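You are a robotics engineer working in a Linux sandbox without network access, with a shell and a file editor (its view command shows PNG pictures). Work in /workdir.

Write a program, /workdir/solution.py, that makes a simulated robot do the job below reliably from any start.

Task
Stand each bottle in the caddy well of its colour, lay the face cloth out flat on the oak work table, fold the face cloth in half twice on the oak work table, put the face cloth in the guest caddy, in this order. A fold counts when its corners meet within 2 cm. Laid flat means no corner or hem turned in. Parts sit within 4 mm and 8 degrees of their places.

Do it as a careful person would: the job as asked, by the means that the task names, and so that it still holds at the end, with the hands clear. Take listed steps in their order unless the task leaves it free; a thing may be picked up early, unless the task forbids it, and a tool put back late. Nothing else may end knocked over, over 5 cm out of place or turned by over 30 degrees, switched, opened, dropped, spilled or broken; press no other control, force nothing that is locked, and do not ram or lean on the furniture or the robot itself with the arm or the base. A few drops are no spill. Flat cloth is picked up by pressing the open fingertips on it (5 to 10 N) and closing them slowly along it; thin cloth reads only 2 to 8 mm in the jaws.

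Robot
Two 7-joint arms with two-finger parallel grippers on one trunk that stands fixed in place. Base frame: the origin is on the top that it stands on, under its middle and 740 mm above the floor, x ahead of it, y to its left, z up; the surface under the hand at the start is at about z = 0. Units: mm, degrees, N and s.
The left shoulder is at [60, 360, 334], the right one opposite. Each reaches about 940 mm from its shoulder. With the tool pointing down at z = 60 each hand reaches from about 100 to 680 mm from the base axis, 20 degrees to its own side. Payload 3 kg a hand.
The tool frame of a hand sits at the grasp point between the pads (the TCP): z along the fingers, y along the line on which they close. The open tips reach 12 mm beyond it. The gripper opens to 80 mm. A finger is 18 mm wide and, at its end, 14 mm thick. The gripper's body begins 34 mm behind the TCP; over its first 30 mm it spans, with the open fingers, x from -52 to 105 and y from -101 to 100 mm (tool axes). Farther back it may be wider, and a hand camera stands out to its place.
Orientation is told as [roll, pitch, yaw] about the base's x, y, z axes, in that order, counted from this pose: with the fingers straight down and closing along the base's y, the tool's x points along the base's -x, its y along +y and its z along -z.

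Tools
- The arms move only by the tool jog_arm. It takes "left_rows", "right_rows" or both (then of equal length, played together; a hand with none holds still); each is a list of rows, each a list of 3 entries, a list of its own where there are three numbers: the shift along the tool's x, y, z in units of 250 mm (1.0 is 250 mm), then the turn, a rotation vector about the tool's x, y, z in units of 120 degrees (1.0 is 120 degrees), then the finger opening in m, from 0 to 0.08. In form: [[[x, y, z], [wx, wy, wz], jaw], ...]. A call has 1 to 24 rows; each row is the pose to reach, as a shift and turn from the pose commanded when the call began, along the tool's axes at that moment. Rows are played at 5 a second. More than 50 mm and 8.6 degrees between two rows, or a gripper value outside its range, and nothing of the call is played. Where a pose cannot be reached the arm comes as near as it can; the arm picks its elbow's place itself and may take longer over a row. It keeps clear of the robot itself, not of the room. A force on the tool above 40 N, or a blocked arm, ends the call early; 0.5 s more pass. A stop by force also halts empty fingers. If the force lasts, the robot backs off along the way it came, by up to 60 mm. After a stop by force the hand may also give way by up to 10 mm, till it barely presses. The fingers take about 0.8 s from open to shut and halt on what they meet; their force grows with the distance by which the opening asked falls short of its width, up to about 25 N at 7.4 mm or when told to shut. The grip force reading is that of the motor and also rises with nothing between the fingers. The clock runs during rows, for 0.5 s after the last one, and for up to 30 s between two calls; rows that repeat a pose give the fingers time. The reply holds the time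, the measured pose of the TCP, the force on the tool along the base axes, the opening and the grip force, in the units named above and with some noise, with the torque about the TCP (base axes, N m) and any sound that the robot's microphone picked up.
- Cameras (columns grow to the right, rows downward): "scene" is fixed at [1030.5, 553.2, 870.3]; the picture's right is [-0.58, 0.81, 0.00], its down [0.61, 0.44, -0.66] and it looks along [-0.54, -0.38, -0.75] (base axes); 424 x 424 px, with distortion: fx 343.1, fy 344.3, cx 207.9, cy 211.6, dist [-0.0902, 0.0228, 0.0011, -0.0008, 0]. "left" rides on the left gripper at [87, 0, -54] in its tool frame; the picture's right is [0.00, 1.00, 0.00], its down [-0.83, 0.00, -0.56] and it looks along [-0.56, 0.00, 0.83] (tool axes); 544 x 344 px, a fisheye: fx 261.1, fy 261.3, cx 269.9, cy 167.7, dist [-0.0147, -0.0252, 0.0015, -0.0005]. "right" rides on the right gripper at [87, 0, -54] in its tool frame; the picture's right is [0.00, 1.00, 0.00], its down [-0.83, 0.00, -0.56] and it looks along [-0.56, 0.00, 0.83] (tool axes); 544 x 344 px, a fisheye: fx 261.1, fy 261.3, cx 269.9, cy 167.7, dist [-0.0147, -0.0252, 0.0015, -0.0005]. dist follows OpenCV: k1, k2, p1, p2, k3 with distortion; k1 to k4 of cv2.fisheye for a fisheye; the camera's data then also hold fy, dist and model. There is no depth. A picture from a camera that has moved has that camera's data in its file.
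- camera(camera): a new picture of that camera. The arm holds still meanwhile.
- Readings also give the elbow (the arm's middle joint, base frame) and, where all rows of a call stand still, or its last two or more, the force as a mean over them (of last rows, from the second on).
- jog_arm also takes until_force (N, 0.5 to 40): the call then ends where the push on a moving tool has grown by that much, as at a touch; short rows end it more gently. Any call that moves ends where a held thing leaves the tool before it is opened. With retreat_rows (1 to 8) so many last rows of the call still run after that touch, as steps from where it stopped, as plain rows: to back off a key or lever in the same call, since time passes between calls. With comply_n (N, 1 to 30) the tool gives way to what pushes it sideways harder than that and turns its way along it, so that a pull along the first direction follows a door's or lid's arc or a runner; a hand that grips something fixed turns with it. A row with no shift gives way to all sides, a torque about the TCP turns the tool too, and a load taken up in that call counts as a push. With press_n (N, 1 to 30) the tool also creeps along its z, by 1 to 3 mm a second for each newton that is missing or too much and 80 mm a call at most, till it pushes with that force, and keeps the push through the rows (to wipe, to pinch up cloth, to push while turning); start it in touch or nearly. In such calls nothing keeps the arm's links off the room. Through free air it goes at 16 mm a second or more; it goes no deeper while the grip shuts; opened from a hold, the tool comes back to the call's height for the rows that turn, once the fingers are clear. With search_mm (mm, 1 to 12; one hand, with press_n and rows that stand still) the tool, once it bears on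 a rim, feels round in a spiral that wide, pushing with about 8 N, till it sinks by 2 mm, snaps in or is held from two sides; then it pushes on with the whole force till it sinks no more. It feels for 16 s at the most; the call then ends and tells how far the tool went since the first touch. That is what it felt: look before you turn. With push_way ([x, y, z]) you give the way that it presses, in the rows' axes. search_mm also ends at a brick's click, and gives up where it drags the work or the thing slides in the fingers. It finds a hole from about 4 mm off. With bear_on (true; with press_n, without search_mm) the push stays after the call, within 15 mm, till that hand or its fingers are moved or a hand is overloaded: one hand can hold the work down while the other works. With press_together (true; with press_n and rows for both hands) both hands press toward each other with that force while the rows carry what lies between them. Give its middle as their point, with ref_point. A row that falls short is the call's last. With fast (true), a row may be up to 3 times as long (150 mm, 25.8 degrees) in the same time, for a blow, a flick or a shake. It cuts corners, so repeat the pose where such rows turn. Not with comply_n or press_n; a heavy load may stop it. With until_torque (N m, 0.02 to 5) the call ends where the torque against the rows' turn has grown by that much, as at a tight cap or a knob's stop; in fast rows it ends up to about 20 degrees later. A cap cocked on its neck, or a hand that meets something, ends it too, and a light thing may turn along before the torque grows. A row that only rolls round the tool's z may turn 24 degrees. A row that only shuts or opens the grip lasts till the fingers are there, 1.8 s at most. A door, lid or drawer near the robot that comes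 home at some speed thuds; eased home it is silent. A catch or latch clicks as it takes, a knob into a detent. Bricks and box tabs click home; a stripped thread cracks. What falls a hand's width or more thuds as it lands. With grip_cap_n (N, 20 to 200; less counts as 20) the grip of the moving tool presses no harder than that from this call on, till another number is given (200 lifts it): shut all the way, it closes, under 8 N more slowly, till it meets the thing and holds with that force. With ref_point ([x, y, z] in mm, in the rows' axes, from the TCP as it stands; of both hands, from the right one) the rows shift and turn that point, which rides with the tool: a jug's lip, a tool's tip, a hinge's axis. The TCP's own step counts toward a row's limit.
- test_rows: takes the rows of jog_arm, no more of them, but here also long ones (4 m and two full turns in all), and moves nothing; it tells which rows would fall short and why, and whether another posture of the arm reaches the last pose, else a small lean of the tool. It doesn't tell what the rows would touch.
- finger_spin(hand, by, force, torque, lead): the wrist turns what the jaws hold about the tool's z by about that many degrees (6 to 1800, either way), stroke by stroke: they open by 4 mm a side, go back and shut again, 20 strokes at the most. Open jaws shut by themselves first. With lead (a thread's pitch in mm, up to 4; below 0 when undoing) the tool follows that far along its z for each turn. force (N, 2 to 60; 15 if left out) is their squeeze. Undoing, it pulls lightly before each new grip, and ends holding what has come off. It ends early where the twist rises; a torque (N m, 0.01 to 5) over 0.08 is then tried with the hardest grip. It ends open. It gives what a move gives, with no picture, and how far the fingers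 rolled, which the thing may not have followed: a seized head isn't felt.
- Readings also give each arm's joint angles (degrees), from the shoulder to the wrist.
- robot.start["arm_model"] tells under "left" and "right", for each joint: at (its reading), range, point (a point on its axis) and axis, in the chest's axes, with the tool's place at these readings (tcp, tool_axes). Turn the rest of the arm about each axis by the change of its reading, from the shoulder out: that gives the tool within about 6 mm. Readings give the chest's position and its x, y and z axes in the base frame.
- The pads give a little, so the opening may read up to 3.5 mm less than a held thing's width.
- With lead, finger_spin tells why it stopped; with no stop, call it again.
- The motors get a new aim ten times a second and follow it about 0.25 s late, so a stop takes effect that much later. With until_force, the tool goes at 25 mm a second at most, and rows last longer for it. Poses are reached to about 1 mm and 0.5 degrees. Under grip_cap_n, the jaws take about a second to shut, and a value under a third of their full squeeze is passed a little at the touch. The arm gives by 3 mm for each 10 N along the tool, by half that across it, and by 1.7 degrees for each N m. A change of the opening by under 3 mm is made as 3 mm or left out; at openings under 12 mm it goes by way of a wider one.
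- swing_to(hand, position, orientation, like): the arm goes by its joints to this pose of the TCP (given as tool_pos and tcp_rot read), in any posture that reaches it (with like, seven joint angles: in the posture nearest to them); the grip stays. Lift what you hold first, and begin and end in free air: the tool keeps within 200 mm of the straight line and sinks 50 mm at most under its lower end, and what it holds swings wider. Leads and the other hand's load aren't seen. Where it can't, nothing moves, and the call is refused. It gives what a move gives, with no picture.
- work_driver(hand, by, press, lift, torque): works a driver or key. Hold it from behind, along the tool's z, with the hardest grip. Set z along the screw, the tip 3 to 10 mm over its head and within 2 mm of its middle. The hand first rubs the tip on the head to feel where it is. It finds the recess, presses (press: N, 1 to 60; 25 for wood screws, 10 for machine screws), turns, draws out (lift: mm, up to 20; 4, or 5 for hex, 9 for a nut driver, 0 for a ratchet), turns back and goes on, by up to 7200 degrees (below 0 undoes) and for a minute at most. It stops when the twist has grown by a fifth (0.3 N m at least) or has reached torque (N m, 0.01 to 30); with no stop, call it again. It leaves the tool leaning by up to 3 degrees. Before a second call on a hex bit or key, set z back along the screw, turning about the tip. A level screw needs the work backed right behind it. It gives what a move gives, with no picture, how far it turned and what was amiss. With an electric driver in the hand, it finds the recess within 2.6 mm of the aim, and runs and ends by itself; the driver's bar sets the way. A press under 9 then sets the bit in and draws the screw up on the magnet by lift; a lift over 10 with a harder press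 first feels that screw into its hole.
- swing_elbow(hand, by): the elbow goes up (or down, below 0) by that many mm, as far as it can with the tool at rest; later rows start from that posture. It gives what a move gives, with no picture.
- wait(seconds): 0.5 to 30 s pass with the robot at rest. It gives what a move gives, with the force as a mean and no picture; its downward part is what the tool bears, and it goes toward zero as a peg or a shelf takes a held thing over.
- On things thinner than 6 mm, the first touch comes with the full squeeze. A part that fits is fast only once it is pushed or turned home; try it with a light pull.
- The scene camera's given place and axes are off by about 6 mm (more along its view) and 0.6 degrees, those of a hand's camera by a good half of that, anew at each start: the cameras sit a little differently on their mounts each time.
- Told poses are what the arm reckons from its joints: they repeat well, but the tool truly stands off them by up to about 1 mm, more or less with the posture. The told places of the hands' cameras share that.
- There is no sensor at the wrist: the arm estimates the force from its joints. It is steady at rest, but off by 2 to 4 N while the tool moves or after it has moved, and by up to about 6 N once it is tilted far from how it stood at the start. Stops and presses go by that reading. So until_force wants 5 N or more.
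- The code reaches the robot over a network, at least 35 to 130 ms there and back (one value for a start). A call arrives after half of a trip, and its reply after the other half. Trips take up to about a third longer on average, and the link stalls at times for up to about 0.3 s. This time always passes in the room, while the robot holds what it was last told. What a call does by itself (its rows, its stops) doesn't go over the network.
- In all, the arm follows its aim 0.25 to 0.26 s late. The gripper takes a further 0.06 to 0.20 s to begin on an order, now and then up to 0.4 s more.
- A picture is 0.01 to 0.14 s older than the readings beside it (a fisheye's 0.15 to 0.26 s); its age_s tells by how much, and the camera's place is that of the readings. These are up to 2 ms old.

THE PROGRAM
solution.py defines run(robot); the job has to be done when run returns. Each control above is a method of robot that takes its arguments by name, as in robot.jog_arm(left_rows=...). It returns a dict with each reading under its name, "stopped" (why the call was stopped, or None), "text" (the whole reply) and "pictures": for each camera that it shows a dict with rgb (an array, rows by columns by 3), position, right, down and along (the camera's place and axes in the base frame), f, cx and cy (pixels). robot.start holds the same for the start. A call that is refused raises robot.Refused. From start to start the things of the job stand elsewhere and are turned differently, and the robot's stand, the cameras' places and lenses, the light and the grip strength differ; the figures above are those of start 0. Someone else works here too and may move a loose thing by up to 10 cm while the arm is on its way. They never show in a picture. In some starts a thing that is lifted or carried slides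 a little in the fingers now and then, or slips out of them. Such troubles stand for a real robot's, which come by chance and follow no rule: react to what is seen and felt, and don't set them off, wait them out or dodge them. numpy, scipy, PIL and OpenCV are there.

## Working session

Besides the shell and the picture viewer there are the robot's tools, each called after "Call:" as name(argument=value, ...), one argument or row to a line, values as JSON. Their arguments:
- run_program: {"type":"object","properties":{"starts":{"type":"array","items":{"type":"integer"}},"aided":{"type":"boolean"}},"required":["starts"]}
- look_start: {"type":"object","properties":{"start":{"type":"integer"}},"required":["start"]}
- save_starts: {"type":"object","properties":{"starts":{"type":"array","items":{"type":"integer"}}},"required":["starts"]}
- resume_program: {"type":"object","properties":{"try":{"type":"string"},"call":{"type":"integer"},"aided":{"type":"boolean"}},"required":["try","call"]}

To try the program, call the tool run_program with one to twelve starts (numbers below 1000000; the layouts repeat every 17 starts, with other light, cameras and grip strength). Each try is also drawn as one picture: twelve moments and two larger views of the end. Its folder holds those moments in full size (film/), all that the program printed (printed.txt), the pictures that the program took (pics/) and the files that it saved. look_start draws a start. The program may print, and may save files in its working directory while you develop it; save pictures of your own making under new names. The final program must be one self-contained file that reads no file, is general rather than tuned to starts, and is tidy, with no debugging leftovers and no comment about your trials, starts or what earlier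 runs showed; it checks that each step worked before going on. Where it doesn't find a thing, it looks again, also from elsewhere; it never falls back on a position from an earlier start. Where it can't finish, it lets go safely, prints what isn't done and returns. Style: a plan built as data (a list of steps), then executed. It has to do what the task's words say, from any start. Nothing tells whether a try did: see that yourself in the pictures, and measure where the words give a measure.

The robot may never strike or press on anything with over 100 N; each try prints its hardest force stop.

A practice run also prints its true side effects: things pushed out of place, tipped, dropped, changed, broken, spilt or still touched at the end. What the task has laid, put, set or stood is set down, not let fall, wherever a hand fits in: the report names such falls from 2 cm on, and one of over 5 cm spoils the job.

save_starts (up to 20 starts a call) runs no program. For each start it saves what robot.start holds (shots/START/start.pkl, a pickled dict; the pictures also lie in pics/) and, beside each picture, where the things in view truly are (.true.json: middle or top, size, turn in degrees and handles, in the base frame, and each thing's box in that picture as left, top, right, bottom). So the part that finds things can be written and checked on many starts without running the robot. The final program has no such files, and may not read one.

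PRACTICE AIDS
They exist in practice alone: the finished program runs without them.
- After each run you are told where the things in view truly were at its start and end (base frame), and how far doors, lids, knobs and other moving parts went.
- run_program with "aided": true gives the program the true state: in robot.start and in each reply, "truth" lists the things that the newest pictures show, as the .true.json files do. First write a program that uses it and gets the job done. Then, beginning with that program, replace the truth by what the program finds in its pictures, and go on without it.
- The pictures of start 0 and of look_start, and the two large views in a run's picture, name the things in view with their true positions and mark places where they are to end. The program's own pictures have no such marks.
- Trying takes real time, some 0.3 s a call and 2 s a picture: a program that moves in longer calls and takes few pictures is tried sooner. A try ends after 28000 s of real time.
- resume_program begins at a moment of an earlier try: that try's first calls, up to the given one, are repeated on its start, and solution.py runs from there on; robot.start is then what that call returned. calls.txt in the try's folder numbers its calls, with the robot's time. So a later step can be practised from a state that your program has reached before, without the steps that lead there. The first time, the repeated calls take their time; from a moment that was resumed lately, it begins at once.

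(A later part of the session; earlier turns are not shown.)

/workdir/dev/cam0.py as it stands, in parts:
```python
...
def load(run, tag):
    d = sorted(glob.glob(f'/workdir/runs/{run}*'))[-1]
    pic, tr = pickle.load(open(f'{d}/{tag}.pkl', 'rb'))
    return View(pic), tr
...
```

```bash
cd /workdir; cat src/70_job.py dev/hook.py dev/m1.py dev/mk.sh
```

```text
# ---------------------------------------------------------------- the job: caddy and bottles

PARK = {"left": pose((330, 600), 330), "right": pose((430, -470), 300, 60)}
CADDY_LOOKOUTS = [pose((420, -350), 300, 0, 20), pose((470, -200), 340, 0, 25), pose((470, -480), 340, 0, 25)]
BOTTLE_LOOKOUTS = [("right", pose((400, 190), 270, 90, 0)), ("left", pose((420, 420), 260, 0, 5)),
                   ("right", pose((430, -60), 300, 90, 0)), ("left", pose((560, 330), 300, 0, 10)),
                   ("right", pose((450, -330), 300, 0, 15))]
GRIP_HEIGHT, HOVER, CARRY = 56.0, 112.0, 150.0
STANDING_MOVES = [((1, 0, 0), (0, 0, 0), 8.0), ((0, 1, 0), (0, 0, 0), 8.0), ((0, 0, 1), (0, 0, 0), 3.0)]


class Job:
    def __init__(self, robot):
        self.rig = Rig(robot)
        self.caddy = None
        self.bottles = {}       # the loose bottles, as last seen
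        self.stood = []

    def find_the_caddy(self):
        rig = self.rig
        for lookout in CADDY_LOOKOUTS:
            rig.travel({"right": lookout, "left": PARK["left"]}, 200, jaw=80)
            first = rig.look("right")
            caddy = find_caddy(first)
            if not caddy:
                continue
            views = [first]
            for out, left, z, yaw, pitch in ((0, 0, 150, -60, 20), (15, 0, 135, 0, 0), (0, -10, 150, 90, 20), (0, 60, 125, 90, 0)):
                rig.travel({"right": pose(caddy.point(out, left), z, caddy.yaw + yaw, pitch)})
                views.append(rig.look("right"))
            result = calibrate(views, caddy)
            if result:
                rig.mount["right"], self.caddy = result
                note("calib", *result)
                return
        raise Failure("the caddy was not found")

    def on_well_block(self, places):
        offset = places - self.caddy.middle
        return (np.abs(offset @ heading(self.caddy.yaw) + 20) < 65) & (np.abs(offset @ heading(self.caddy.yaw + 90)) < 150)

    def look_for_bottles(self, wanted):
        rig, missing = self.rig, set(wanted)
        for hand, lookout in BOTTLE_LOOKOUTS:
            self.clear_way(hand)
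            rig.travel({hand: lookout}, 200, jaw=80)
            view = rig.look(hand)
            for colour in set(HUES) - set(self.stood):
                bottle, score = find_standing(view, colour, skip=self.on_well_block)
                note("survey", colour, score, bottle and bottle.foot)
                if score > 0.4:
                    self.bottles[colour] = bottle
                    missing.discard(colour)
            if not missing:
                return
        raise Failure("not found: " + ", ".join(sorted(missing)) + " bottle")

    def clear_way(self, hand):
        """Take the other arm out of the way."""
        other = "left" if hand == "right" else "right"
        if length(self.rig.pose(other)[:3] - PARK[other][:3]) > 20:
            self.rig.travel({other: PARK[other]}, 180, rest=0)

    def bottle_grip(self, hand, bottle):
        """A pose that grips an upright bottle, within reach and clear of its neighbours, or None."""
        others = np.array([b.foot[:2] - bottle.foot[:2] for c, b in self.bottles.items() if c != bottle.colour] + [[999, 999]])
        best = (-99.0, None)
        for pitch in (0,) if hand == "right" else (0, 10, 20):
            for turn in (0, -20, 20, -40, 40, -65, -90):
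                yaw = self.caddy.yaw + 90 + turn if hand == "right" else turn
                grip = pose(bottle.foot, GRIP_HEIGHT, yaw, pitch)
                across, along = np.abs(others @ heading(yaw)), np.abs(others @ heading(yaw + 90))
                room = np.hypot(np.maximum(across - 11, 0), np.maximum(along - 48, 0)).min() - BOTTLE_RADIUS
                merit = min(room, 12) - abs(turn) / 30 - pitch / 5
                if merit > best[0] and reaches(hand, grip, raised(grip, HOVER - GRIP_HEIGHT), raised(grip, CARRY - GRIP_HEIGHT)):
                    best = (merit, grip)
        return best[1]

    def pick_bottle(self, hand, colour):
        """Grip a bottle. Returns it as it sits in the tool's frame, or None if it was not where it was last seen."""
        rig = self.rig
        self.clear_way(hand)
        for _ in range(4):
            bottle = self.bottles[colour]
            grip = self.bottle_grip(hand, bottle)
            if grip is None:
                return None
            rig.travel({hand: raised(grip, HOVER - GRIP_HEIGHT)}, CARRY - 20, jaw=52)
            view = rig.look(hand)
            x, y = bottle.foot[:2]
            seen, score = find_standing(view, colour, (x - 130, x + 130, y - 130, y + 130), 2.0, self.on_well_block)
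            if score < 0.35:
                del self.bottles[colour]
                return None
            self.bottles[colour], found = fit_bottle(view, seen, STANDING_MOVES)
            note("hover", colour, score, found, self.bottles[colour].foot)
            if length(self.bottles[colour].foot[:2] - grip[:2]) < 15:
                break
        else:
            return None
        bottle = self.bottles[colour]
        grip[:2] = bottle.foot[:2]
        rig.move({hand: raised(grip, 42)})
        if rig.touch(hand, grip, force=9):
            rig.move({hand: raised(grip, HOVER - GRIP_HEIGHT)})
            return None
        rig.settle(hand, grip, 0.5)
        rig.grip([hand], 0)
        if not 22 < rig.width(hand) < 31:
            rig.grip([hand], 52)
            rig.move({hand: raised(grip, HOVER - GRIP_HEIGHT)})
            return None
        del self.bottles[colour]
        here = rig.pose(hand)
        frame = axes(here)
        return Bottle(colour, frame.T @ (np.array([*here[:2], bottle.foot[2]]) - here[:3]), frame.T @ UP)

    def held_bottle(self, hand, held, view):
        """Where a gripped bottle is now, by the picture."""
        here = self.rig.pose(hand)
        frame = axes(here)
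        guess = Bottle(held.colour, here[:3] + frame @ held.foot, frame @ held.axis)
        swing = length(held.foot) * frame[:, 0]
        moves = [(frame[:, 0], (0, 0, 0), 2.0), (frame[:, 1], (0, 0, 0), 1.0), (UP, (0, 0, 0), 1.0), (-swing, frame[:, 0], 0.03)]
        return fit_bottle(view, guess, moves, (10, 5, 2.5))

    def seat_bottle(self, held):
        rig, colour = self.rig, held.colour
        drop = held.foot[2]
        over = pose(self.caddy.well(colour), WELL_TOP + drop + 12, self.caddy.yaw + 90)
        note("inhand0", held.foot, self.held_bottle("right", held, rig.look("right")))
        rig.travel({"right": over}, 92 + drop)
        view = rig.look("right")
        bottle, found = self.held_bottle("right", held, view)
        well = trace_well(view, self.caddy.well(colour))
        note("over", colour, bottle.foot - rig.pose("right")[:3], bottle.axis, found, well and well[0] - self.caddy.well(colour))
        over[:2] = self.caddy.well(colour) - (bottle.foot[:2] - rig.pose("right")[:2])
        over[2] -= 8
        rig.settle("right", over, 0.25)
        bottom = pose(over, CADDY_FLOOR + drop - 4, over[5])
        rig.touch("right", bottom, 7, step=3)
        note("down", rig.pose("right")[2] - drop, rig.state["right_force"])
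        if rig.pose("right")[2] - drop > CADDY_FLOOR + 5:
            rig.play({"right": [(rig.pose("right"), 0)] * 24}, press_n=8, search_mm=4)
            note("search", rig.pose("right")[:2] - over[:2], rig.pose("right")[2] - drop, rig.state["text"].split("\n")[-1], rig.state["stopped"])
        rig.grip(["right"], 42)
        rig.move({"right": raised(rig.pose("right"), 70)}, rest=2)
        rig.look("right")
        note("end", colour)
        self.stood.append(colour)

    def relay_bottle(self, held):
        rig = self.rig
        spot = np.array([560.0, 90.0])
        here = rig.pose("left")
        goal = pose(spot, here[2] + 12, -20, here[4])
        rig.travel({"left": goal}, CARRY, rest=0)
        rig.touch("left", raised(goal, -24), 6, step=3)
        rig.grip(["left"], 52)
        rig.move({"left": raised(rig.pose("left"), 80)})
        self.bottles[held.colour] = Bottle(held.colour, np.array([*spot, 0.0]), UP)

    def stand_bottle(self, colour):
        for _ in range(6):
            if colour not in self.bottles:
                self.look_for_bottles([colour])
            hand = "left" if self.bottle_grip("right", self.bottles[colour]) is None else "right"
            held = self.pick_bottle(hand, colour)
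            if held and hand == "left":
                self.relay_bottle(held)
            elif held:
                self.seat_bottle(held)
                return
        raise Failure(f"the {colour} bottle could not be stood in its well")


import pickle as _pk, time as _tm
np.set_printoptions(precision=2, suppress=True, linewidth=200)
_T0 = _tm.time()
_NAMES = dict(orange='after sun', blue='bath foam', green='hand wash', pink='bath salts', purple='shampoo')
_LOG = open('log.txt', 'w')
_RIG = [None]; _N = [0]; _C = [0]
def truth(name):
    out = {}
    for t in _RIG[0].state.get('truth') or []:
        if t['name'] == name: out.update(t)
    return out
def note(*a):
    r = _RIG[0]
    extra = ''
    for x in a:
        if isinstance(x, str) and x in _NAMES:
            t = truth(_NAMES[x] + ' bottle')
            if t: extra = f"TRUE {t['centre'][:2]} {t['foot_top_z'][0]} tilt {t['tilt']}"
        if isinstance(x, str) and x == 'cloth':
            t = truth('face cloth')
            if t: extra = f"TRUE {[[int(v) for v in c] for c in t['own_corners']]} top {t['top_z']} open {t['lies_open']}"
    print(f"[{r.state['t']:.0f}s w{_tm.time() - _T0:.0f} c{_C[0]} p{_N[0]}]", *[round(float(x), 2) if isinstance(x, (float, np.floating)) else x for x in a], extra, file=_LOG, flush=True)
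_init, _call = Rig.__init__, Rig.call
def _init2(self, robot):
    _RIG[0] = self; _init(self, robot)
def _call2(self, control, **k):
    rep = _call(self, control, **k); _C[0] += 1
    if control == 'camera':
        _N[0] += 1
        cam = k['camera']; pic = dict(rep['pictures'][cam])
        if cam != 'scene': pic.update(opening=self.width(cam), mount=self.mount[cam], gains=self.gains[cam], pose=self.pose(cam), hand=cam)
        _pk.dump((pic, rep.get('truth')), open(f'p{_N[0]:03d}.pkl', 'wb'))
        cv2.imwrite(f'my_p{_N[0]:03d}.png', pic['rgb'][:, :, ::-1])
    odd = [l for l in rep['text'].split('\n') if not l.startswith(('left_', 'right_', 't:', 'chest', 'left j', 'right j')) and 'changed by as much as was asked' not in l and 'stops so far' not in l and l.strip()]
    if odd and control != 'camera': note('!', control, [o[:230] for o in odd])
    return rep
Rig.__init__, Rig.call = _init2, _call2
def run(robot):
    job = Job(robot)
    job.find_the_caddy()
    job.look_for_bottles(HUES)
    for c in sorted(HUES, key=lambda c: length(job.bottles[c].foot[:2] - SHOULDER['right'][:2])):
        job.stand_bottle(c)
    job.rig.travel(PARK, 200)
    print('STATE', repr((job.rig.mount['right'].tolist(), job.caddy.middle.tolist(), job.caddy.yaw, job.caddy.colours)))
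    print('.' * 1500)
#!/bin/bash
cd /workdir; { cat src/*.py dev/hook.py; for n in "$@"; do cat dev/$n.py; done; } > solution.py; python3 -m py_compile solution.py
```

```bash
cd /workdir; cat dev/cl.py dev/c6.py; cat dev/off.py dev/multi.py dev/lg.sh
```

```text
import os
START = int(os.getcwd().split('start')[-1].split('_')[0]) if 'start' in os.getcwd() else 0
def snap(r, cam='scene', tag=''):
    r.call('camera', camera=cam); note(tag, 'cloth')
    return np.array(truth('face cloth')['own_corners'], float)
def wz(g, z): return np.array([g[0], g[1], z, *g[3:]])
def pinch(r, goals, opening=40, force=7, z0=22, step=8):
    r.travel({h: wz(g, 70) for h, g in goals.items()}, 100, jaw=opening, rest=0)
    r.move({h: wz(g, z0 + 10) for h, g in goals.items()})
    for h, g in goals.items():
        r.touch(h, wz(g, 8), 6, 4)
        note('touch', h, r.pose(h), r.state[h + '_force'])
    r.play({h: [(r.pose(h), opening)] * 4 + [(r.pose(h), j) for j in np.arange(opening - step, -step, -step)] + [(r.pose(h), 0)] * 1 for h in goals}, press_n=force)
    for h in goals: note('pinched', h, r.pose(h), r.width(h), r.state[h + '_force'])
def hem_grips(L, R, inward, inset=8, side=18):
    along = unit(L - R); yaw = bearing(along); n = np.array([along[1], -along[0]]) * inward
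    return {'left': pose(L - side * along + inset * n, 0, yaw - 180), 'right': pose(R + side * along + inset * n, 0, yaw)}
def spread(r):
    r.travel({'left': pose((420, 200), 250, -90), 'right': pose((420, -200), 250, 90)}, 200, jaw=40)
    c = snap(r, 'left')
    g = hem_grips(c[1, :2], c[2, :2], 1)
    pinch(r, g)
    span = length(g['left'][:2] - g['right'][:2]); yc = truth('oak work table')['top'][1] + 25
    def both(x, z, s=span): return {'left': pose((x, yc + s / 2), z, -90), 'right': pose((x, yc - s / 2), z, 90)}
    r.move({h: raised(r.pose(h), 100) for h in HANDS}, step=25)
    r.move(both(400, 340), step=25, rest=5)
    way = [both(370, 320), both(380, 290), both(440, 220), both(520, 140), both(600, 60), both(640, 22)]
    r.move({h: [w[h] for w in way] for h in HANDS}, step=25, rest=2)
    r.grip(HANDS, 50)
    r.move({h: r.pose(h) + [15, 0, 70, 0, 0, 0] for h in HANDS}, rest=2)
    return snap(r, 'right', 'flat')
def arc(a, b, height, n=14):
    t = np.linspace(0, 1, n + 1)[1:, None]
    s = 0.5 * t + 0.25 * (1 - np.cos(np.pi * t))
    return a + (b - a) * s + np.sin(np.pi * t) * np.array([0, 0, height, 0, 0, 0])
def fold1(r, c, short=20, height=80, z=24):
    g = hem_grips(c[1, :2], c[2, :2], -1); e = hem_grips(c[0, :2], c[3, :2], 1, short)
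    pinch(r, g, z0=15)
    r.move({h: arc(r.pose(h), wz(e[h], z), height) for h in HANDS}, rest=2)
    snap(r, 'left', 'over')
    r.grip(HANDS, 56)
    r.move({h: r.pose(h) + [-10, 0, 70, 0, 0, 0] for h in HANDS}, rest=2)
    c = snap(r, 'right', 'fold1'); note('gap', c[1] - c[0], c[2] - c[3])
    return c
def tip_pose(tip, z, yaw, roll, pitch=0.0):
    p = pose(tip, z, yaw, pitch, roll); p[:2] -= 12 * axes(p)[:2, 2]; return p
def nip(r, jobs, o, g, t, f, k, z0=27, step=4, pitch=0):
    """jobs: hand -> (edge point, inward, yaw)"""
    G = {}
    for h, (e, n, yaw) in jobs.items():
        s = np.sign(heading(yaw + 90) @ n)
        G[h] = tip_pose(e + (g + o / 2) * n, 0, yaw, s * t, pitch)
    r.travel({h: wz(p, z0 + 14) for h, p in G.items()}, 80, jaw=o, rest=0)
    for h, p in G.items(): r.touch(h, wz(p, 8), 5, 4)
    z = {h: r.pose(h)[2] for h in G}
    js = [o] * 4 + list(np.arange(o - step, 13, -step)) + [0, 0, 0]
    ok = r.play({h: [(r.pose(h) + np.r_[k * (o - max(j, 10)) / 2 * jobs[h][1], 0, 0, 0, 0], j) for j in js] for h in G}, press_n=f)
    if not ok: r.grip(list(G), 0)
    return {h: (round(float(z[h]), 1), round(float(r.pose(h)[2]), 1), r.width(h)) for h in G}
def quiet(r, cam='right'):
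    r.call('camera', camera=cam)
    return np.array(truth('face cloth')['own_corners'], float)
def let_go(r, outs, o=64):
    P = {h: r.pose(h) for h in outs}; w = {h: r.width(h) for h in outs}
    js = list(np.arange(20, o + 1, 11)) + [o] * 2
    r.play({h: [(P[h] + np.r_[(j - w[h]) / 2 * outs[h], 0, 0, 0, 0], j) for j in js] for h in outs})
    r.move({h: raised(r.pose(h), 70) for h in outs}, step=25, rest=2)
def hem_jobs(L, R, inward, side=18):
    along = unit(L - R); yaw = bearing(along); n = np.array([along[1], -along[0]]) * inward
    return {'left': (L - side * along, n, yaw - 180), 'right': (R + side * along, n, yaw)}
def spread2(r, dy=0):
    r.travel({'left': pose((420, 200), 250, -90), 'right': pose((420, -200), 250, 90)}, 200, jaw=40)
    c = quiet(r, 'left')
    yc = truth('oak work table')['top'][1] + dy
    r.travel({'right': pose((420, -420), 250, 90)}, 200)
    m = (c[1, :2] + c[2, :2]) / 2; v = unit(c[1, :2] - c[2, :2]); m = m + 50 * np.array([v[1], -v[0]])
    slide(r, 'left', pose(m, 0, bearing(v) - 90), pose((420, yc), 0, 0))
    c = snap(r, 'left', 'slid')
    r.travel({'left': pose((420, yc + 140), 150, -90)}, 100)
    note(nip(r, hem_jobs(c[1, :2], c[2, :2], 1), 42, -14, 0, 7, 0))
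    span = 260; yc = truth('oak work table')['top'][1] + dy
    def both(x, z, s=span): return {'left': pose((x, yc + s / 2), z, -90), 'right': pose((x, yc - s / 2), z, 90)}
    r.move({h: raised(r.pose(h), 100) for h in HANDS}, step=25)
    r.move(both(400, 340), step=30, rest=3)
    way = [both(370, 320), both(380, 290), both(440, 220), both(520, 140), both(600, 60), both(640, 24)]
    r.move({h: [w[h] for w in way] for h in HANDS}, step=25, rest=2)
    let_go(r, {h: np.array([1., 0]) for h in HANDS})
    return snap(r, 'right', 'flat')
def fold_a(r, c, o, short, z, off=np.zeros(2)):
    note(nip(r, hem_jobs(c[1, :2], c[2, :2], -1), o, -4, 4, 7, 1, z0=15))
    e = hem_jobs(c[0, :2], c[3, :2], 1)
    r.move({h: arc(r.pose(h), pose(e[h][0] + off + short * e[h][1], z, e[h][2]), 80) for h in HANDS}, rest=2)
    c1 = quiet(r, 'left'); note('over', c1[1] - c1[0], c1[2] - c1[3], 'shift', c1[0] - c[0], c1[3] - c[3])
    let_go(r, {h: -e[h][1] for h in HANDS})
    c1 = quiet(r, 'right'); note('GAP1', o, short, z, c1[1] - c1[0], c1[2] - c1[3], 'shift', c1[0] - c[0], c1[3] - c[3])
    return c1
def fold_b(r, c, u, way, o, along, short, z, g=-2, t=7, k=1):
    a, b = ((0, 1), (3, 2)) if way < 0 else ((3, 2), (0, 1))
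    n = unit(c[b[0], :2] - c[a[0], :2]); yaw = bearing(u)
    note(nip(r, {'right': (c[a[0], :2] + along * u, n, yaw)}, o, g, t, 7, k, z0=20))
    r.move({'right': arc(r.pose('right'), pose(c[b[0], :2] + along * u - short * n, z, yaw), 80)}, rest=2)
    c1 = quiet(r); note('over2', r.width('right'), *(c1[list(a + b[1:])] - c1[b[0]]), 'shift', c1[b[0]] - c[b[0]])
    let_go(r, {'right': n}, 75)
    r.move({'right': pose(c[b[0], :2] + 75 * u - 75 * n, 170, yaw)}, rest=2)
    c1 = quiet(r); note('GAP2', way, o, along, short, z, *(c1[list(a + b[1:])] - c1[b[0]]), 'shift', c1[b[0]] - c[b[0]])
    return c1, c1[b[0], :2] + 75 * u - 75 * n
def stow(r, mid, n, o, g, t):
    bay = np.array(truth('guest caddy')['top'][:2])
    r.travel({'right': pose((330, -700), 300, 0)}, 200, rest=0)
    yaw = wrap(bearing(n) + 90); yaw = yaw if abs(yaw) < 135 else 180
    note(nip(r, {'left': (mid - 76 * n, n, yaw)}, o, g, t, 8, 1, z0=36))
    snap(r, 'left', 'nipped')
    p = r.pose('left')
    r.move({'left': [p + np.r_[15 * n, 50, 0, 0, 0], pose(mid - 10 * n, 190, yaw)]}, step=25, rest=2); snap(r, 'left', 'hang'); snap(r)
    def at(dy, z, roll): return pose(bay + [0, dy], z, 0, 0, -roll)
    r.move({'left': at(-10, 190, 30)}, step=30)
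    r.move({'left': [at(-35, 135, 35), at(-10, 95, 30), at(25, 55, 20), at(52, 38, 12)]}, step=20, rest=2); snap(r, 'left', 'laid')
    let_go(r, {'left': np.array([0, 1.])}, 53)
    r.move({'left': pose(bay + [0, 80], 170, 0, 0, -15)}, rest=2)
    c = snap(r, 'left', 'stowed'); note('GAP3', *(c[1:] - c[0]), 'mid', np.array(truth('face cloth')['centre'][:2]) - bay)

def gaps(c, b=0): return [(c[i] - c[b])[:2] for i in range(4) if i != b]
def spreadof(c): return round(max(length(a[:2] - b[:2]) for a in c for b in c))
def slide(r, h, a, b, force=4, pitch=0):
    r.travel({h: wz(a, 50)}, 80, jaw=80, rest=0)
    r.touch(h, wz(a, 12), 5, 4); z = r.pose(h)[2]
    r.move({h: wz(b, z)}, step=15, press_n=force, rest=1)
    r.move({h: wz(b, 90)}, rest=2)
def stow2(r, mid, yaw, o, g, t, k, high, pitch=20):
    bay = np.array(truth('guest caddy')['top'][:2])
    st = np.array([bay[0], bay[1] + 240])
    slide(r, 'right', pose(mid, 0, yaw), pose(st, 0, 0))
    c = quiet(r); note('SLID', *gaps(c), spreadof(c), c[0, :2] - st)
    n = np.array([0, 1.])
    note(nip(r, {'right': (np.array([c[0, 0] + 75, c[0, 1] - 146]), n, 0)}, o, g, t, 8, k, z0=36, pitch=pitch))
    c = quiet(r); note('NIP', *gaps(c))
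    p = r.pose('right'); end = bay[1] - 73 + g + o - (o - 12) * (1 - k) / 2 - 8
    def at(y, z): return np.array([p[0], y, z, *p[3:]])
    r.move({'right': [at(p[1] - 10, high), at(bay[1] + 40, high)]}, step=15, rest=2); c = quiet(r); note('WALL', *gaps(c)); quiet(r, 'scene')
    r.move({'right': [at(end + 20, high * 0.5 + 20), at(end, p[2] + 8)]}, step=15, rest=2); c = quiet(r); note('IN', *gaps(c))
    let_go(r, {'right': -n}, 53)
    r.move({'right': pose(bay + [30, 0], 170, 0, 20)}, rest=2)
    c = quiet(r); note('GAP3', *gaps(c), spreadof(c), 'mid', np.array(truth('face cloth')['centre'][:2]) - bay)

def stow3(r, mid, yaw, o, g, t, k, high, over, pitch=20):
    bay = np.array(truth('guest caddy')['top'][:2])
    st = np.array([bay[0], bay[1] + 240])
    slide(r, 'right', pose(mid, 0, yaw), pose(st, 0, 0))
    c = quiet(r); note('SLID', *gaps(c), spreadof(c), c[0, :2] - st)
    n = np.array([0, 1.]); spine = (c[0, 1] + c[3, 1]) / 2 - 146
    note(nip(r, {'right': (np.array([c[0, 0] + 72, spine]), n, 0)}, o, g, t, 8, k, z0=36, pitch=pitch))
    c1 = quiet(r)
    p = r.pose('right'); lead = c1[3, 1] - p[1]; wall = bay[1] + 110; note('NIP', *gaps(c1), lead, c[3, 1] - spine - g - o)
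    def at(y, z): return np.array([p[0], y, z, *p[3:]])
    r.move({'right': [at(p[1] - 10, high), at(bay[1] + 30, high), at(wall - 30 - lead, high - 10), at(wall - 42 - lead, p[2] + 8)]}, step=15, rest=2); c = quiet(r); note('IN', *gaps(c), c[0, 1] - wall)
    r.move({'right': at(wall + over - lead, p[2] + 8)}, step=6, rest=2); c = quiet(r); note('BACK', *gaps(c), c[0, 1] - wall)
    let_go(r, {'right': -n}, 53)
    c = quiet(r); note('FREE', *gaps(c), c[0, 1] - wall)
    m = np.array(truth('face cloth')['centre'][:2])
    slide(r, 'right', pose(m, 0, 0, 20), pose(bay, 0, 0, 20))
    r.move({'right': pose(bay + [30, 0], 170, 0, 20)}, rest=2)
    c = quiet(r); note('GAP3', *gaps(c), spreadof(c), 'mid', np.array(truth('face cloth')['centre'][:2]) - bay, 'caddy', np.array(truth('guest caddy')['top'][:2]) - bay)
def run(robot):
    r = Rig(robot); i = [1, 2, 4, 7, 9, 3].index(START % 17)
    flat = spread2(r, -20)
    u = unit(flat[1, :2] - flat[0, :2] + flat[2, :2] - flat[3, :2]); v = np.array([-u[1], u[0]])
    c = fold_a(r, flat, 36, 26, 28, 7 * v)
    r.travel({'left': pose((600, 420), 200, -90)}, 120)
    c, mid = fold_b(r, c, u, 1, 48, 66, 33, 38, -4, 9, 1)
    stow3(r, mid, bearing(u), *[(36, -6, 0, 0, 60, 0), (36, -6, 8, 1, 60, 0), (46, -6, 10, 1, 60, 0), (36, -6, 0, 0, 60, 8), (46, -6, 16, 1, 60, 5), (60, -6, 16, 1, 60, 0)][i])
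import glob, os, pickle, time
for f in sorted(glob.glob('/workdir/src/*.py')): exec(compile(open(f).read(), f, 'exec'))
np.set_printoptions(precision=2, suppress=True, linewidth=200)
def ld(d, t, mount=np.zeros(6), gains=None):
    pic, tr = pickle.load(open(f'{d}/{t}.pkl', 'rb'))
    T = {}
    for x in tr or []: T.setdefault(x['name'], {}).update(x)
    return View(pic, mount, oak_gains(pic['rgb']) if gains is None else gains, pic.get('opening', 80.)), T
def save(im, name='/tmp/a.png'): cv2.imwrite(name, np.ascontiguousarray(np.clip(im, 0, 255).astype(np.uint8)[:, :, ::-1]))
RUNS = [d for d in sorted(glob.glob('/workdir/runs/00[67]*')) if os.path.exists(d + '/sr.pkl')]
import sys, glob, os
from PIL import Image, ImageDraw
run, tags = sys.argv[1], sys.argv[2].split(',')
sc = float(sys.argv[3]) if len(sys.argv) > 3 else 0.75
ds = sorted(glob.glob(f'/workdir/runs/{run}*'), key=lambda d: int(d.split('start')[-1].split('_')[0]))
if len(sys.argv) > 4: ds = [d for d in ds if d.split('start')[-1] in sys.argv[4].split(',')]
w, h = int(480 * sc), int(344 * sc)
W = Image.new('RGB', (w * len(tags), h * len(ds)))
for i, d in enumerate(ds):
    for j, t in enumerate(tags):
        f = f'{d}/my_p{int(t):03d}.png'
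        if not os.path.exists(f): continue
        im = Image.open(f)
        im = im.crop((32, 0, 512, 344)).resize((w, h), Image.LANCZOS) if im.width == 544 else im.resize((h, h))
        ImageDraw.Draw(im).text((3, 3), d.split('/')[-1] + ' ' + t, fill=(255, 255, 0))
        W.paste(im, (j * w, i * h))
W.save('/tmp/a.png')
#!/bin/bash
for d in $(ls -d /workdir/runs/$1* | sort -V); do echo "== ${d##*/}"; cut -d' ' -f5- $d/log.txt | grep -E "${2:-.}" | sed -E 's/\. / /g; s/\.\]/]/g; s/ +/ /g; s/\[ /[/g' | cut -c1-${3:-170}; done
```

View /workdir/start0/pics/000_scene.png

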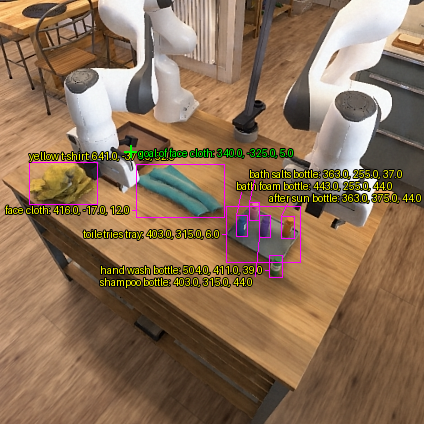

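```bash
cd /workdir; ls start0/pics runs/015_start1 | head -70; python3 -c "
import json
t=json.load(open('shots/0/pics/000_scene.true.json')) if __import__('os').path.exists('shots/0/pics/000_scene.true.json') else None
print(t)
"; ls shots/0 shots/0/*; cat runs/015_start1/printed.txt | tail -20; cat runs/015_start1/log.txt | cut -c1-220
```

```text
runs/015_start1:
calls.txt
film
film.png
log.txt
my_p001.png
my_p002.png
my_p003.png
my_p004.png
my_p005.png
my_p006.png
my_p007.png
my_p008.png
my_p009.png
my_p010.png
my_p011.png
my_p012.png
my_p013.png
p001.pkl
p002.pkl
p003.pkl
p004.pkl
p005.pkl
p006.pkl
p007.pkl
p008.pkl
p009.pkl
p010.pkl
p011.pkl
p012.pkl
p013.pkl
pics
printed.txt
solution.py

start0/pics:
000_left.json
000_left.png
000_right.json
000_right.png
000_scene.json
000_scene.png
{'time_s': 0.0, 'things': [{'name': 'after sun bottle', 'centre': [363.0, 375.0, 44.0], 'size': [28.0, 28.0, 78.0], 'yaw': -102.0, 'tilt': 0, 'foot_top_z': [5.0, 83.0], 'box': [281, 216, 294, 238]}, {'name': 'bath foam bottle', 'centre': [443.0, 255.0, 44.0], 'size': [28.0, 28.0, 78.0], 'yaw': -93.0, 'tilt': 0, 'foot_top_z': [5.0, 83.0], 'box': [236, 215, 247, 236]}, {'name': 'hand wash bottle', 'centre': [504.0, 411.0, 39.0], 'size': [28.0, 28.0, 78.0], 'yaw': 60.0, 'tilt': 0, 'foot_top_z': [0.0, 78.0], 'box': [269, 255, 282, 277]}, {'name': 'bath salts bottle', 'centre': [363.0, 255.0, 37.0], 'size': [28.0, 28.0, 64.0], 'yaw': -75.0, 'tilt': 0, 'foot_top_z': [5.0, 69.0], 'box': [249, 202, 259, 220]}, {'name': 'shampoo bottle', 'centre': [403.0, 315.0, 44.0], 'size': [28.0, 28.0, 78.0], 'yaw': -66.0, 'tilt': 0, 'foot_top_z': [5.0, 83.0], 'box': [259, 215, 270, 237]}, {'name': 'face cloth', 'centre': [416.0, -17.0, 12.0], 'corners': [[473.0, -179.0, 4.0], [472.0, 111.0, 19.0], [387.0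, 151.0, 3.0], [327.0, -131.0, 10.0]], 'top_z': 32.0, 'own_corners': [[471.0, 97.0, 3.0], [387.0, 151.0, 3.0], [327.0, -131.0, 10.0], [445.0, -185.0, 3.0]], 'lies_open': 0.43, 'box': [136, 164, 224, 217]}, {'name': 'oak work table', 'top': [353.0, 0.0, 0.0], 'size': [1210.0, 790.0], 'yaw': -90.0}, {'name': 'guest caddy', 'top': [340.0, -325.0, 5.0], 'size': [220.0, 212.0], 'yaw': -90.0}, {'name': 'toiletries tray', 'centre': [403.0, 315.0, 6.0], 'size': [190.0, 150.0, 12.0], 'yaw': -90.0, 'tilt': 0, 'foot_top_z': [0.0, 12.0], 'box': [226, 206, 300, 262]}, {'name': 'yellow t-shirt', 'centre': [641.0, -371.0, 32.0], 'corners': [[688.0, -489.0, 8.0], [740.0, -415.0, 2.0], [570.0, -272.0, 4.0], [540.0, -320.0, 4.0]], 'top_z': 111.0, 'own_corners': [[562.0, -376.0, 1.0], [634.0, -367.0, 1.0], [690.0, -469.0, 1.0], [586.0, -294.0, 1.0]], 'lies_open': 0.2, 'neck': [725.0, -393.0, 5.0], 'box': [29, 162, 97, 204]}]}
shots/0/start.pkl

shots/0:
pics
start.pkl

shots/0/pics:
000_left.json
000_left.png
000_left.true.json
000_right.json
000_right.png
000_right.true.json
000_scene.json
000_scene.png
000_scene.true.json
[18s w45 c8 p2] slid cloth TRUE [[465, -11, 3], [377, 25, 5], [361, -259, 11], [463, -296, 3]] top 29.0 open 0.42
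[38s w108 c13 p2] {'left': (22.9, 20.7, 11.2), 'right': (17.6, 16.4, 5.8)} 
[51s w158 c19 p3] flat cloth TRUE [[371, 36, 3], [666, 28, 9], [659, -268, 3], [360, -264, 3]] top 10.0 open 1.0
[59s w185 c23 p3] {'left': (15.4, 15.7, 7.8), 'right': (15.2, 15.1, 6.1)} 
[63s w205 c25 p4] over [26.  2. 12.] [23.  5. 14.] shift [ 0. -1.  0.] [4. 0. 0.] 
[66s w220 c28 p5] GAP1 36 26 28 [ 2.  7. 18.] [-10.  10.  14.] shift [ 1. -2.  0.] [4. 0. 0.] 
[79s w254 c32 p5] {'right': (18.4, 16.8, 11.3)} 
[83s w271 c34 p6] over2 10.1 [ 10. -62.  23.] [ -4. -15.  51.] [ 1.  7. 18.] shift [0. 0. 0.] 
[88s w287 c38 p7] GAP2 1 48 66 33 38 [ 0. -2. 21.] [-9.  4. 10.] [-1.  9. 11.] shift [-1.  2.  0.] 
[97s w320 c43 p8] SLID [-1.  9.] [-10.   4.] [ 0. -2.] 12 [-67.  82.] 
[104s w344 c46 p8] {'right': (27.6, 25.6, 8.6)} 
[104s w346 c47 p9] NIP [-2.  9.] [-10.   3.] [ 0. -6.] 121.4 115.0 
[109s w378 c49 p10] IN [4. 2.] [ -7. -10.] [  1. -20.] -24.0 
[112s w396 c51 p11] BACK [ 1. 13.] [-9.  1.] [-3. -8.] -23.0 
[115s w415 c54 p12] FREE [ 1. 13.] [-9.  1.] [-3. -8.] -23.0 
[124s w448 c60 p13] GAP3 [ 3. 12.] [-5.  2.] [  3. -10.] 22 mid [ 0. 21.] caddy [-1.  0.] 
```

```bash
cd /workdir; cut -c1-200 runs/009_start23/log.txt | sed -E 's/ +/ /g' | grep -v survey | head -60; echo; grep -h "left the tool" runs/*/log.txt | cut -c1-160 | head; grep -l "left the tool" runs/*/log.txt runs/*/printed.txt; tail -12 runs/009_start23/printed.txt | cut -c1-400
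```

```text
[69s w237 c28 p4] ! jog_arm ['stopped in row 9 (right hand): the held thing left the tool; the commanded pose is now the measured one'] 
[13s w35 c7 p1] ! jog_arm ['stopped in row 8 (left hand): the held thing left the tool; the commanded pose is now the measured one'] 
[41s w166 c18 p2] ! jog_arm ['stopped in row 7 (right hand): the held thing left the tool; the commanded pose is now the measured one'] 
[100s w369 c48 p10] ! jog_arm ['stops so far: 1, the hardest at 40 N', 'stopped in row 9 (right hand): the held thing left the tool; the commanded pose is now t
[35s w148 c17 p2] ! jog_arm ['stopped in row 4 (left hand): the held thing left the tool; the commanded pose is now the measured one'] 
runs/011_start68/log.txt
runs/011_start85/log.txt
runs/012_start17/log.txt
runs/012_start68/log.txt
runs/013_start0/log.txt
runs/009_start23/printed.txt
[144s w272 c79 p21] search [0.06 0.5 ] 4.37 chest axes: [[1.0, 0.0, 0.0002], [0.0, 1.0, -0.0001], [-0.0002, 0.0001, 1.0]] None 
[148s w280 c82 p22] end orange TRUE [496.0, -288.0] 5.0 tilt 0
[154s w290 c85 p23] hover green 0.69 0.94 [493.81 419.44  -3.34] TRUE [492.0, 422.0] 0.0 tilt 0
[176s w327 c96 p24] hover green 0.88 0.99 [557.18  92.22  -1.83] TRUE [557.0, 91.0] 0.0 tilt 0
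[185s w339 c103 p25] inhand0 [-0.1   0.1  57.73] (Bottle(colour='green', foot=array([556.27,  93.17,  -1.72]), axis=array([-0.  , -0.01,  1.  ])), np.float64(1.0)) 
[190s w350 c105 p26] over green [ -0.36   0.   -57.58] [0. 0. 1.] 1.0 None TRUE [496.0, -376.0] 43.0 tilt 0
[195s w360 c109 p26] down 25.77 [-0.2, -2.6, -0.4] 
[199s w368 c110 p26] ! jog_arm ['the right tool went since the first touch: [-0.3, -0.4, -21.4]', 'stopped in row 15 (right hand): it sank and bears again, or is held from two sides; the commanded pose is now the measured one'] 
[199s w368 c110 p26] search [-0.83 -0.6 ] 3.37 stopped in row 15 (right hand): it sank and bears again, or is held from two sides; the commanded pose is now the measured one stopped in row 15 (right hand): it sank and bears again, or is held from two sides; the commanded pose is now the measured one 
[201s w375 c113 p27] end green TRUE [495.0, -377.0] 5.0 tilt 0
STATE ([0.5276790598600873, -1.390041036171687, -7.96016126173024, -0.2680448897610239, -0.14886529555852349, 0.2112179170483537], [496.1623678142846, -375.8965686597501], np.float64(0.1757635473691034), ['purple', 'pink', 'green', 'blue', 'orange'])
................................................................................................................................................................................................................................................................................................................................................................................................................cut: runs/009_start23/log.txt: No such file or directory
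```

```bash
cd /workdir; cat > /tmp/lay.py <<'E'
import json,glob
for s in range(17):
    T={}
    for f in glob.glob(f'shots/{s}/pics/*.true.json'):
        for t in json.load(open(f))['things']: T.setdefault(t['name'],{}).update(t)
    b=[(n.split()[0][:3]+n.split()[1][:1],[int(v) for v in t['centre'][:2]]) for n,t in T.items() if 'bottle' in n]
    print(s,'bay',T['guest caddy']['top'][:2],'tray',T['toiletries tray']['centre'][:2],T['toiletries tray']['yaw'],' '.join(f'{p[0]},{p[1]}' for n,p in b),'cloth',' '.join(','.join(str(int(v)) for v in c) for c in T['face cloth']['own_corners']), sorted(set(T)-{'guest caddy','toiletries tray','face cloth','oak work table'}-{n for n in T if 'bottle' in n}))
E
python3 /tmp/lay.py; python3 -c "
import pickle
s=pickle.load(open('shots/0/start.pkl','rb'));print(s['arm_model']['right'])"
```

```text
0 bay [340.0, -325.0] tray [403.0, 315.0] -90.0 363,375 443,255 504,411 363,255 403,315 cloth 471,97,3 387,151,3 327,-131,10 445,-185,3 ['yellow t-shirt']
1 bay [291.0, -425.0] tray [371.0, 231.0] -92.0 333,292 408,169 413,289 328,172 371,231 cloth 365,-41,3 281,13,3 215,-264,11 313,-313,35 ['yellow t-shirt']
2 bay [340.0, -375.0] tray [416.0, 263.0] -91.0 377,324 455,202 481,394 375,204 416,263 cloth 428,6,3 347,65,3 267,-209,11 363,-264,36 ['yellow t-shirt']
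3 bay [290.0, -375.0] tray [354.0, 262.0] -88.0 311,320 396,203 405,411 316,200 354,262 cloth 377,72,3 297,131,3 218,-146,10 332,-209,3 []
4 bay [341.0, -425.0] tray [403.0, 215.0] -90.0 363,275 443,155 462,367 363,155 403,215 cloth 455,22,3 367,68,3 332,-218,10 455,-262,3 ['yellow t-shirt']
5 bay [341.0, -375.0] tray [411.0, 265.0] -90.0 370,324 451,205 440,419 371,204 411,265 cloth 411,89,3 333,152,3 242,-121,10 354,-189,3 []
6 bay [340.0, -375.0] tray [403.0, 265.0] -90.0 363,325 443,205 492,422 363,205 403,265 cloth 428,26,3 343,78,3 289,-205,10 402,-256,6 ['yellow t-shirt']
7 bay [290.0, -425.0] tray [353.0, 215.0] -90.0 313,275 393,155 385,368 313,155 353,215 cloth 389,-24,3 303,26,3 252,-257,10 365,-306,6 []
8 bay [340.0, -425.0] tray [417.0, 221.0] -94.0 381,283 452,158 438,283 373,164 417,221 cloth 429,29,3 344,80,4 292,-203,10 412,-254,3 []
9 bay [291.0, -425.0] tray [353.0, 215.0] -90.0 313,275 393,155 454,292 313,155 353,215 cloth 381,-1,3 299,56,4 228,-224,10 345,-283,3 ['yellow t-shirt']
10 bay [290.0, -425.0] tray [364.0, 215.0] -86.0 320,273 408,158 403,367 328,153 364,215 cloth 375,8,3 290,60,3 236,-223,10 356,-275,3 []
11 bay [290.0, -325.0] tray [353.0, 315.0] -90.0 313,375 393,255 382,469 313,255 353,315 cloth 367,74,3 284,128,3 222,-153,10 330,-206,8 []
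12 bay [291.0, -425.0] tray [355.0, 213.0] -99.0 325,279 385,148 438,372 306,161 355,213 cloth 385,-5,3 303,51,3 234,-228,10 350,-286,3 ['clock case tray', 'yellow t-shirt']
13 bay [291.0, -425.0] tray [359.0, 232.0] -72.0 302,277 415,187 357,299 339,162 359,232 cloth 411,-14,3 327,40,3 266,-241,10 385,-296,3 []
14 bay [290.0, -325.0] tray [371.0, 317.0] -84.0 325,373 416,261 432,456 337,253 371,317 cloth 415,112,3 324,153,3 307,-135,10 432,-171,3 []
15 bay [291.0, -425.0] tray [353.0, 215.0] -90.0 313,275 393,155 354,347 313,155 353,215 cloth 398,38,3 313,91,3 257,-191,10 376,-245,3 ['yellow t-shirt']
16 bay [290.0, -325.0] tray [347.0, 316.0] -89.0 306,375 388,257 454,372 308,255 347,316 cloth 428,111,3 343,164,3 288,-119,10 407,-172,3 []
{'at': [27.65, 28.87, 1.49, 89.98, -0.81, 61.15, 29.36], 'range': [[-164.0, 164.0], [-99.0, 99.0], [-164.0, 164.0], [6.0, 174.0], [-164.0, 164.0], [-33.0, 179.0], [-209.0, 119.0]], 'point': [[60.0, -360.0, 0.0], [60.0, -360.0, 0.0], [195.2, -289.2, 276.7], [258.1, -253.8, 236.9], [586.6, -70.4, 123.9], [586.6, -70.4, 123.9], [663.3, -27.3, 16.9]], 'axis': [[0.0, 0.0, 1.0], [-0.4641, 0.8858, 0.0], [0.4277, 0.2241, 0.8757], [-0.484, 0.875, 0.0125], [0.7635, 0.4293, -0.4825], [-0.49, 0.8717, 0.0001], [0.0, 0.0002, -1.0]], 'slides': [False, False, False, False, False, False, False], 'tcp': [663.3, -27.3, -83.1], 'tool_axes': [[-1.0, 0.0003, 0.0], [0.0003, 1.0, 0.0002], [0.0, 0.0002, -1.0]]}
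```

```bash
cd /workdir; grep -v survey runs/009_start23/printed.txt | cut -c1-190 | sed -E 's/ +/ /g' | head -42; python3 - <<'E'
import json,glob
for f in glob.glob('shots/12/pics/*.true.json'):
    for t in json.load(open(f))['things']:
        if 'clock' in t['name'] or 'shirt' in t['name']: print(t)
E
ls runs/009_start23 | tr '\n' ' '
```

```text
[16s w26 c10 p5] calib [ 0.53 -1.39 -7.96 -0.27 -0.15 0.21] Caddy(middle=array([ 496.16, -375.9 ]), yaw=np.float64(0.1757635473691034), colours=['purple', 'pink', 'green', 'blue', 'orange']
[24s w35 c14 p7] hover pink 0.93 0.91 [362.94 205.01 4.39] TRUE [363.0, 205.0] 5.0 tilt 0
[31s w44 c20 p8] inhand0 [ 0.18 0.18 51.51] (Bottle(colour='pink', foot=array([362.82, 205.22, 5.39]), axis=array([ 0. , -0.02, 1. ])), np.float64(0.9736842105263158)) 
[37s w53 c22 p9] over pink [ -0.96 -0.36 -50.8 ] [ 0. -0.01 1. ] 0.97 [-0.45 -0.17] TRUE [495.0, -419.0] 41.0 tilt 0
[44s w64 c26 p9] down 5.09 [0.7, -1.6, -2.1] 
[47s w71 c29 p10] end pink TRUE [497.0, -418.0] 5.0 tilt 0
[51s w77 c31 p11] hover blue 0.91 0.91 [443.29 205.9 3.53] TRUE [443.0, 205.0] 5.0 tilt 0
[60s w90 c38 p12] inhand0 [-0.28 -0.18 52.87] (Bottle(colour='blue', foot=array([442.19, 206.35, 3.5 ]), axis=array([ 0., -0., 1.])), np.float64(1.0)) 
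[63s w96 c39 p12] ! jog_arm ['stopped in row 11 (right hand): the held thing left the tool; the commanded pose is now the measured one'] 
[66s w101 c41 p13] over blue [ -1.17 -2.57 -53.01] [-0. 0.04 1. ] 0.5 [0.15 0.3 ] TRUE [516.0, -77.0] -1.0 tilt 90
[73s w110 c45 p13] down 0.83 [0.7, -0.7, -2.4] 
[76s w117 c48 p14] end blue TRUE [516.0, -77.0] -1.0 tilt 90
[81s w124 c50 p15] hover purple 0.87 0.88 [402.71 265.67 3.61] TRUE [403.0, 265.0] 5.0 tilt 0
[86s w132 c54 p16] inhand0 [-0.28 -0.09 52.68] (Bottle(colour='purple', foot=array([402.22, 266.57, 3.69]), axis=array([ 0. , -0.01, 1. ])), np.float64(1.0)) 
[92s w149 c57 p17] over purple [ -0.21 -0.14 -52.64] [ 0. -0. 1.] 1.0 [-0.05 -0.17] TRUE [496.0, -464.0] 42.0 tilt 1
[99s w163 c61 p17] down 3.92 [0.3, -1.1, -2.3] 
[102s w169 c64 p18] end purple TRUE [497.0, -463.0] 5.0 tilt 0
[108s w177 c66 p19] hover orange 0.83 0.88 [362.82 325.44 3.87] TRUE [363.0, 325.0] 5.0 tilt 0
[115s w190 c72 p20] inhand0 [-0.18 0.18 51.83] (Bottle(colour='orange', foot=array([362.34, 325.85, 4.44]), axis=array([ 0., -0., 1.])), np.float64(1.0)) 
[120s w200 c74 p21] over orange [ -0.55 0.1 -51.81] [ 0. -0. 1.] 0.96 None TRUE [496.0, -289.0] 38.0 tilt 1
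[126s w210 c78 p21] down 26.07 [0.3, -0.3, 0.9] 
[144s w272 c79 p21] ! jog_arm ['the right tool went since the first touch: [-0.1, 0.2, 0.0]'] 
[144s w272 c79 p21] search [0.06 0.5 ] 4.37 chest axes: [[1.0, 0.0, 0.0002], [0.0, 1.0, -0.0001], [-0.0002, 0.0001, 1.0]] None 
[148s w280 c82 p22] end orange TRUE [496.0, -288.0] 5.0 tilt 0
[154s w290 c85 p23] hover green 0.69 0.94 [493.81 419.44 -3.34] TRUE [492.0, 422.0] 0.0 tilt 0
[176s w327 c96 p24] hover green 0.88 0.99 [557.18 92.22 -1.83] TRUE [557.0, 91.0] 0.0 tilt 0
[185s w339 c103 p25] inhand0 [-0.1 0.1 57.73] (Bottle(colour='green', foot=array([556.27, 93.17, -1.72]), axis=array([-0. , -0.01, 1. ])), np.float64(1.0)) 
[190s w350 c105 p26] over green [ -0.36 0. -57.58] [0. 0. 1.] 1.0 None TRUE [496.0, -376.0] 43.0 tilt 0
[195s w360 c109 p26] down 25.77 [-0.2, -2.6, -0.4] 
[199s w368 c110 p26] ! jog_arm ['the right tool went since the first touch: [-0.3, -0.4, -21.4]', 'stopped in row 15 (right hand): it sank and bears again, or is held from two sides; the com
[199s w368 c110 p26] search [-0.83 -0.6 ] 3.37 stopped in row 15 (right hand): it sank and bears again, or is held from two sides; the commanded pose is now the measured one stopped in row 1
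[201s w375 c113 p27] end green TRUE [495.0, -377.0] 5.0 tilt 0
STATE ([0.5276790598600873, -1.390041036171687, -7.96016126173024, -0.2680448897610239, -0.14886529555852349, 0.2112179170483537], [496.1623678142846, -375.8965686597501], np.float64(0.17576
..............................................................................................................................................................................................
{'name': 'yellow t-shirt', 'centre': [591.0, -471.0, 32.0], 'corners': [[638.0, -588.0, 8.0], [690.0, -515.0, 2.0], [520.0, -371.0, 4.0], [490.0, -420.0, 4.0]], 'top_z': 111.0, 'own_corners': [[512.0, -475.0, 1.0], [584.0, -467.0, 1.0], [640.0, -569.0, 1.0], [536.0, -394.0, 1.0]], 'lies_open': 0.2, 'neck': [675.0, -493.0, 5.0], 'box': [-9, 240, 75, 297]}
{'name': 'clock case tray', 'centre': [503.0, -190.0, -180.0], 'size': [270.0, 340.0, 16.0], 'yaw': -90.0, 'tilt': 0, 'foot_top_z': [-188.0, -172.0], 'box': [84, 327, 167, 343]}
{'name': 'yellow t-shirt', 'centre': [591.0, -471.0, 32.0], 'corners': [[638.0, -588.0, 8.0], [690.0, -515.0, 2.0], [520.0, -371.0, 4.0], [490.0, -420.0, 4.0]], 'top_z': 111.0, 'own_corners': [[512.0, -475.0, 1.0], [584.0, -467.0, 1.0], [640.0, -569.0, 1.0], [536.0, -394.0, 1.0]], 'lies_open': 0.2, 'neck': [675.0, -493.0, 5.0], 'box': [24, 59, 116, 199]}
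{'name': 'clock case tray', 'centre': [503.0, -190.0, -180.0], 'size': [270.0, 340.0, 16.0], 'yaw': -90.0, 'tilt': 0, 'foot_top_z': [-188.0, -172.0]}
{'name': 'yellow t-shirt', 'centre': [591.0, -471.0, 32.0], 'corners': [[638.0, -588.0, 8.0], [690.0, -515.0, 2.0], [520.0, -371.0, 4.0], [490.0, -420.0, 4.0]], 'top_z': 111.0, 'own_corners': [[512.0, -475.0, 1.0], [584.0, -467.0, 1.0], [640.0, -569.0, 1.0], [536.0, -394.0, 1.0]], 'lies_open': 0.2, 'neck': [675.0, -493.0, 5.0], 'box': [-9, 151, -6, 175]}
{'name': 'clock case tray', 'centre': [503.0, -190.0, -180.0], 'size': [270.0, 340.0, 16.0], 'yaw': -90.0, 'tilt': 0, 'foot_top_z': [-188.0, -172.0]}
calls.txt film film.png my_p001.png my_p002.png my_p003.png my_p004.png my_p005.png my_p006.png my_p007.png my_p008.png my_p009.png my_p010.png my_p011.png my_p012.png my_p013.png my_p014.png my_p015.png my_p016.png my_p017.png my_p018.png my_p019.png my_p020.png my_p021.png my_p022.png my_p023.png my_p024.png my_p025.png my_p026.png my_p027.png p001.pkl p002.pkl p003.pkl p004.pkl p005.pkl p006.pkl p007.pkl p008.pkl p009.pkl p010.pkl p011.pkl p012.pkl p013.pkl p014.pkl p015.pkl p016.pkl p017.pkl p018.pkl p019.pkl p020.pkl p021.pkl p022.pkl p023.pkl p024.pkl p025.pkl p026.pkl p027.pkl pics printed.txt solution.py 
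```

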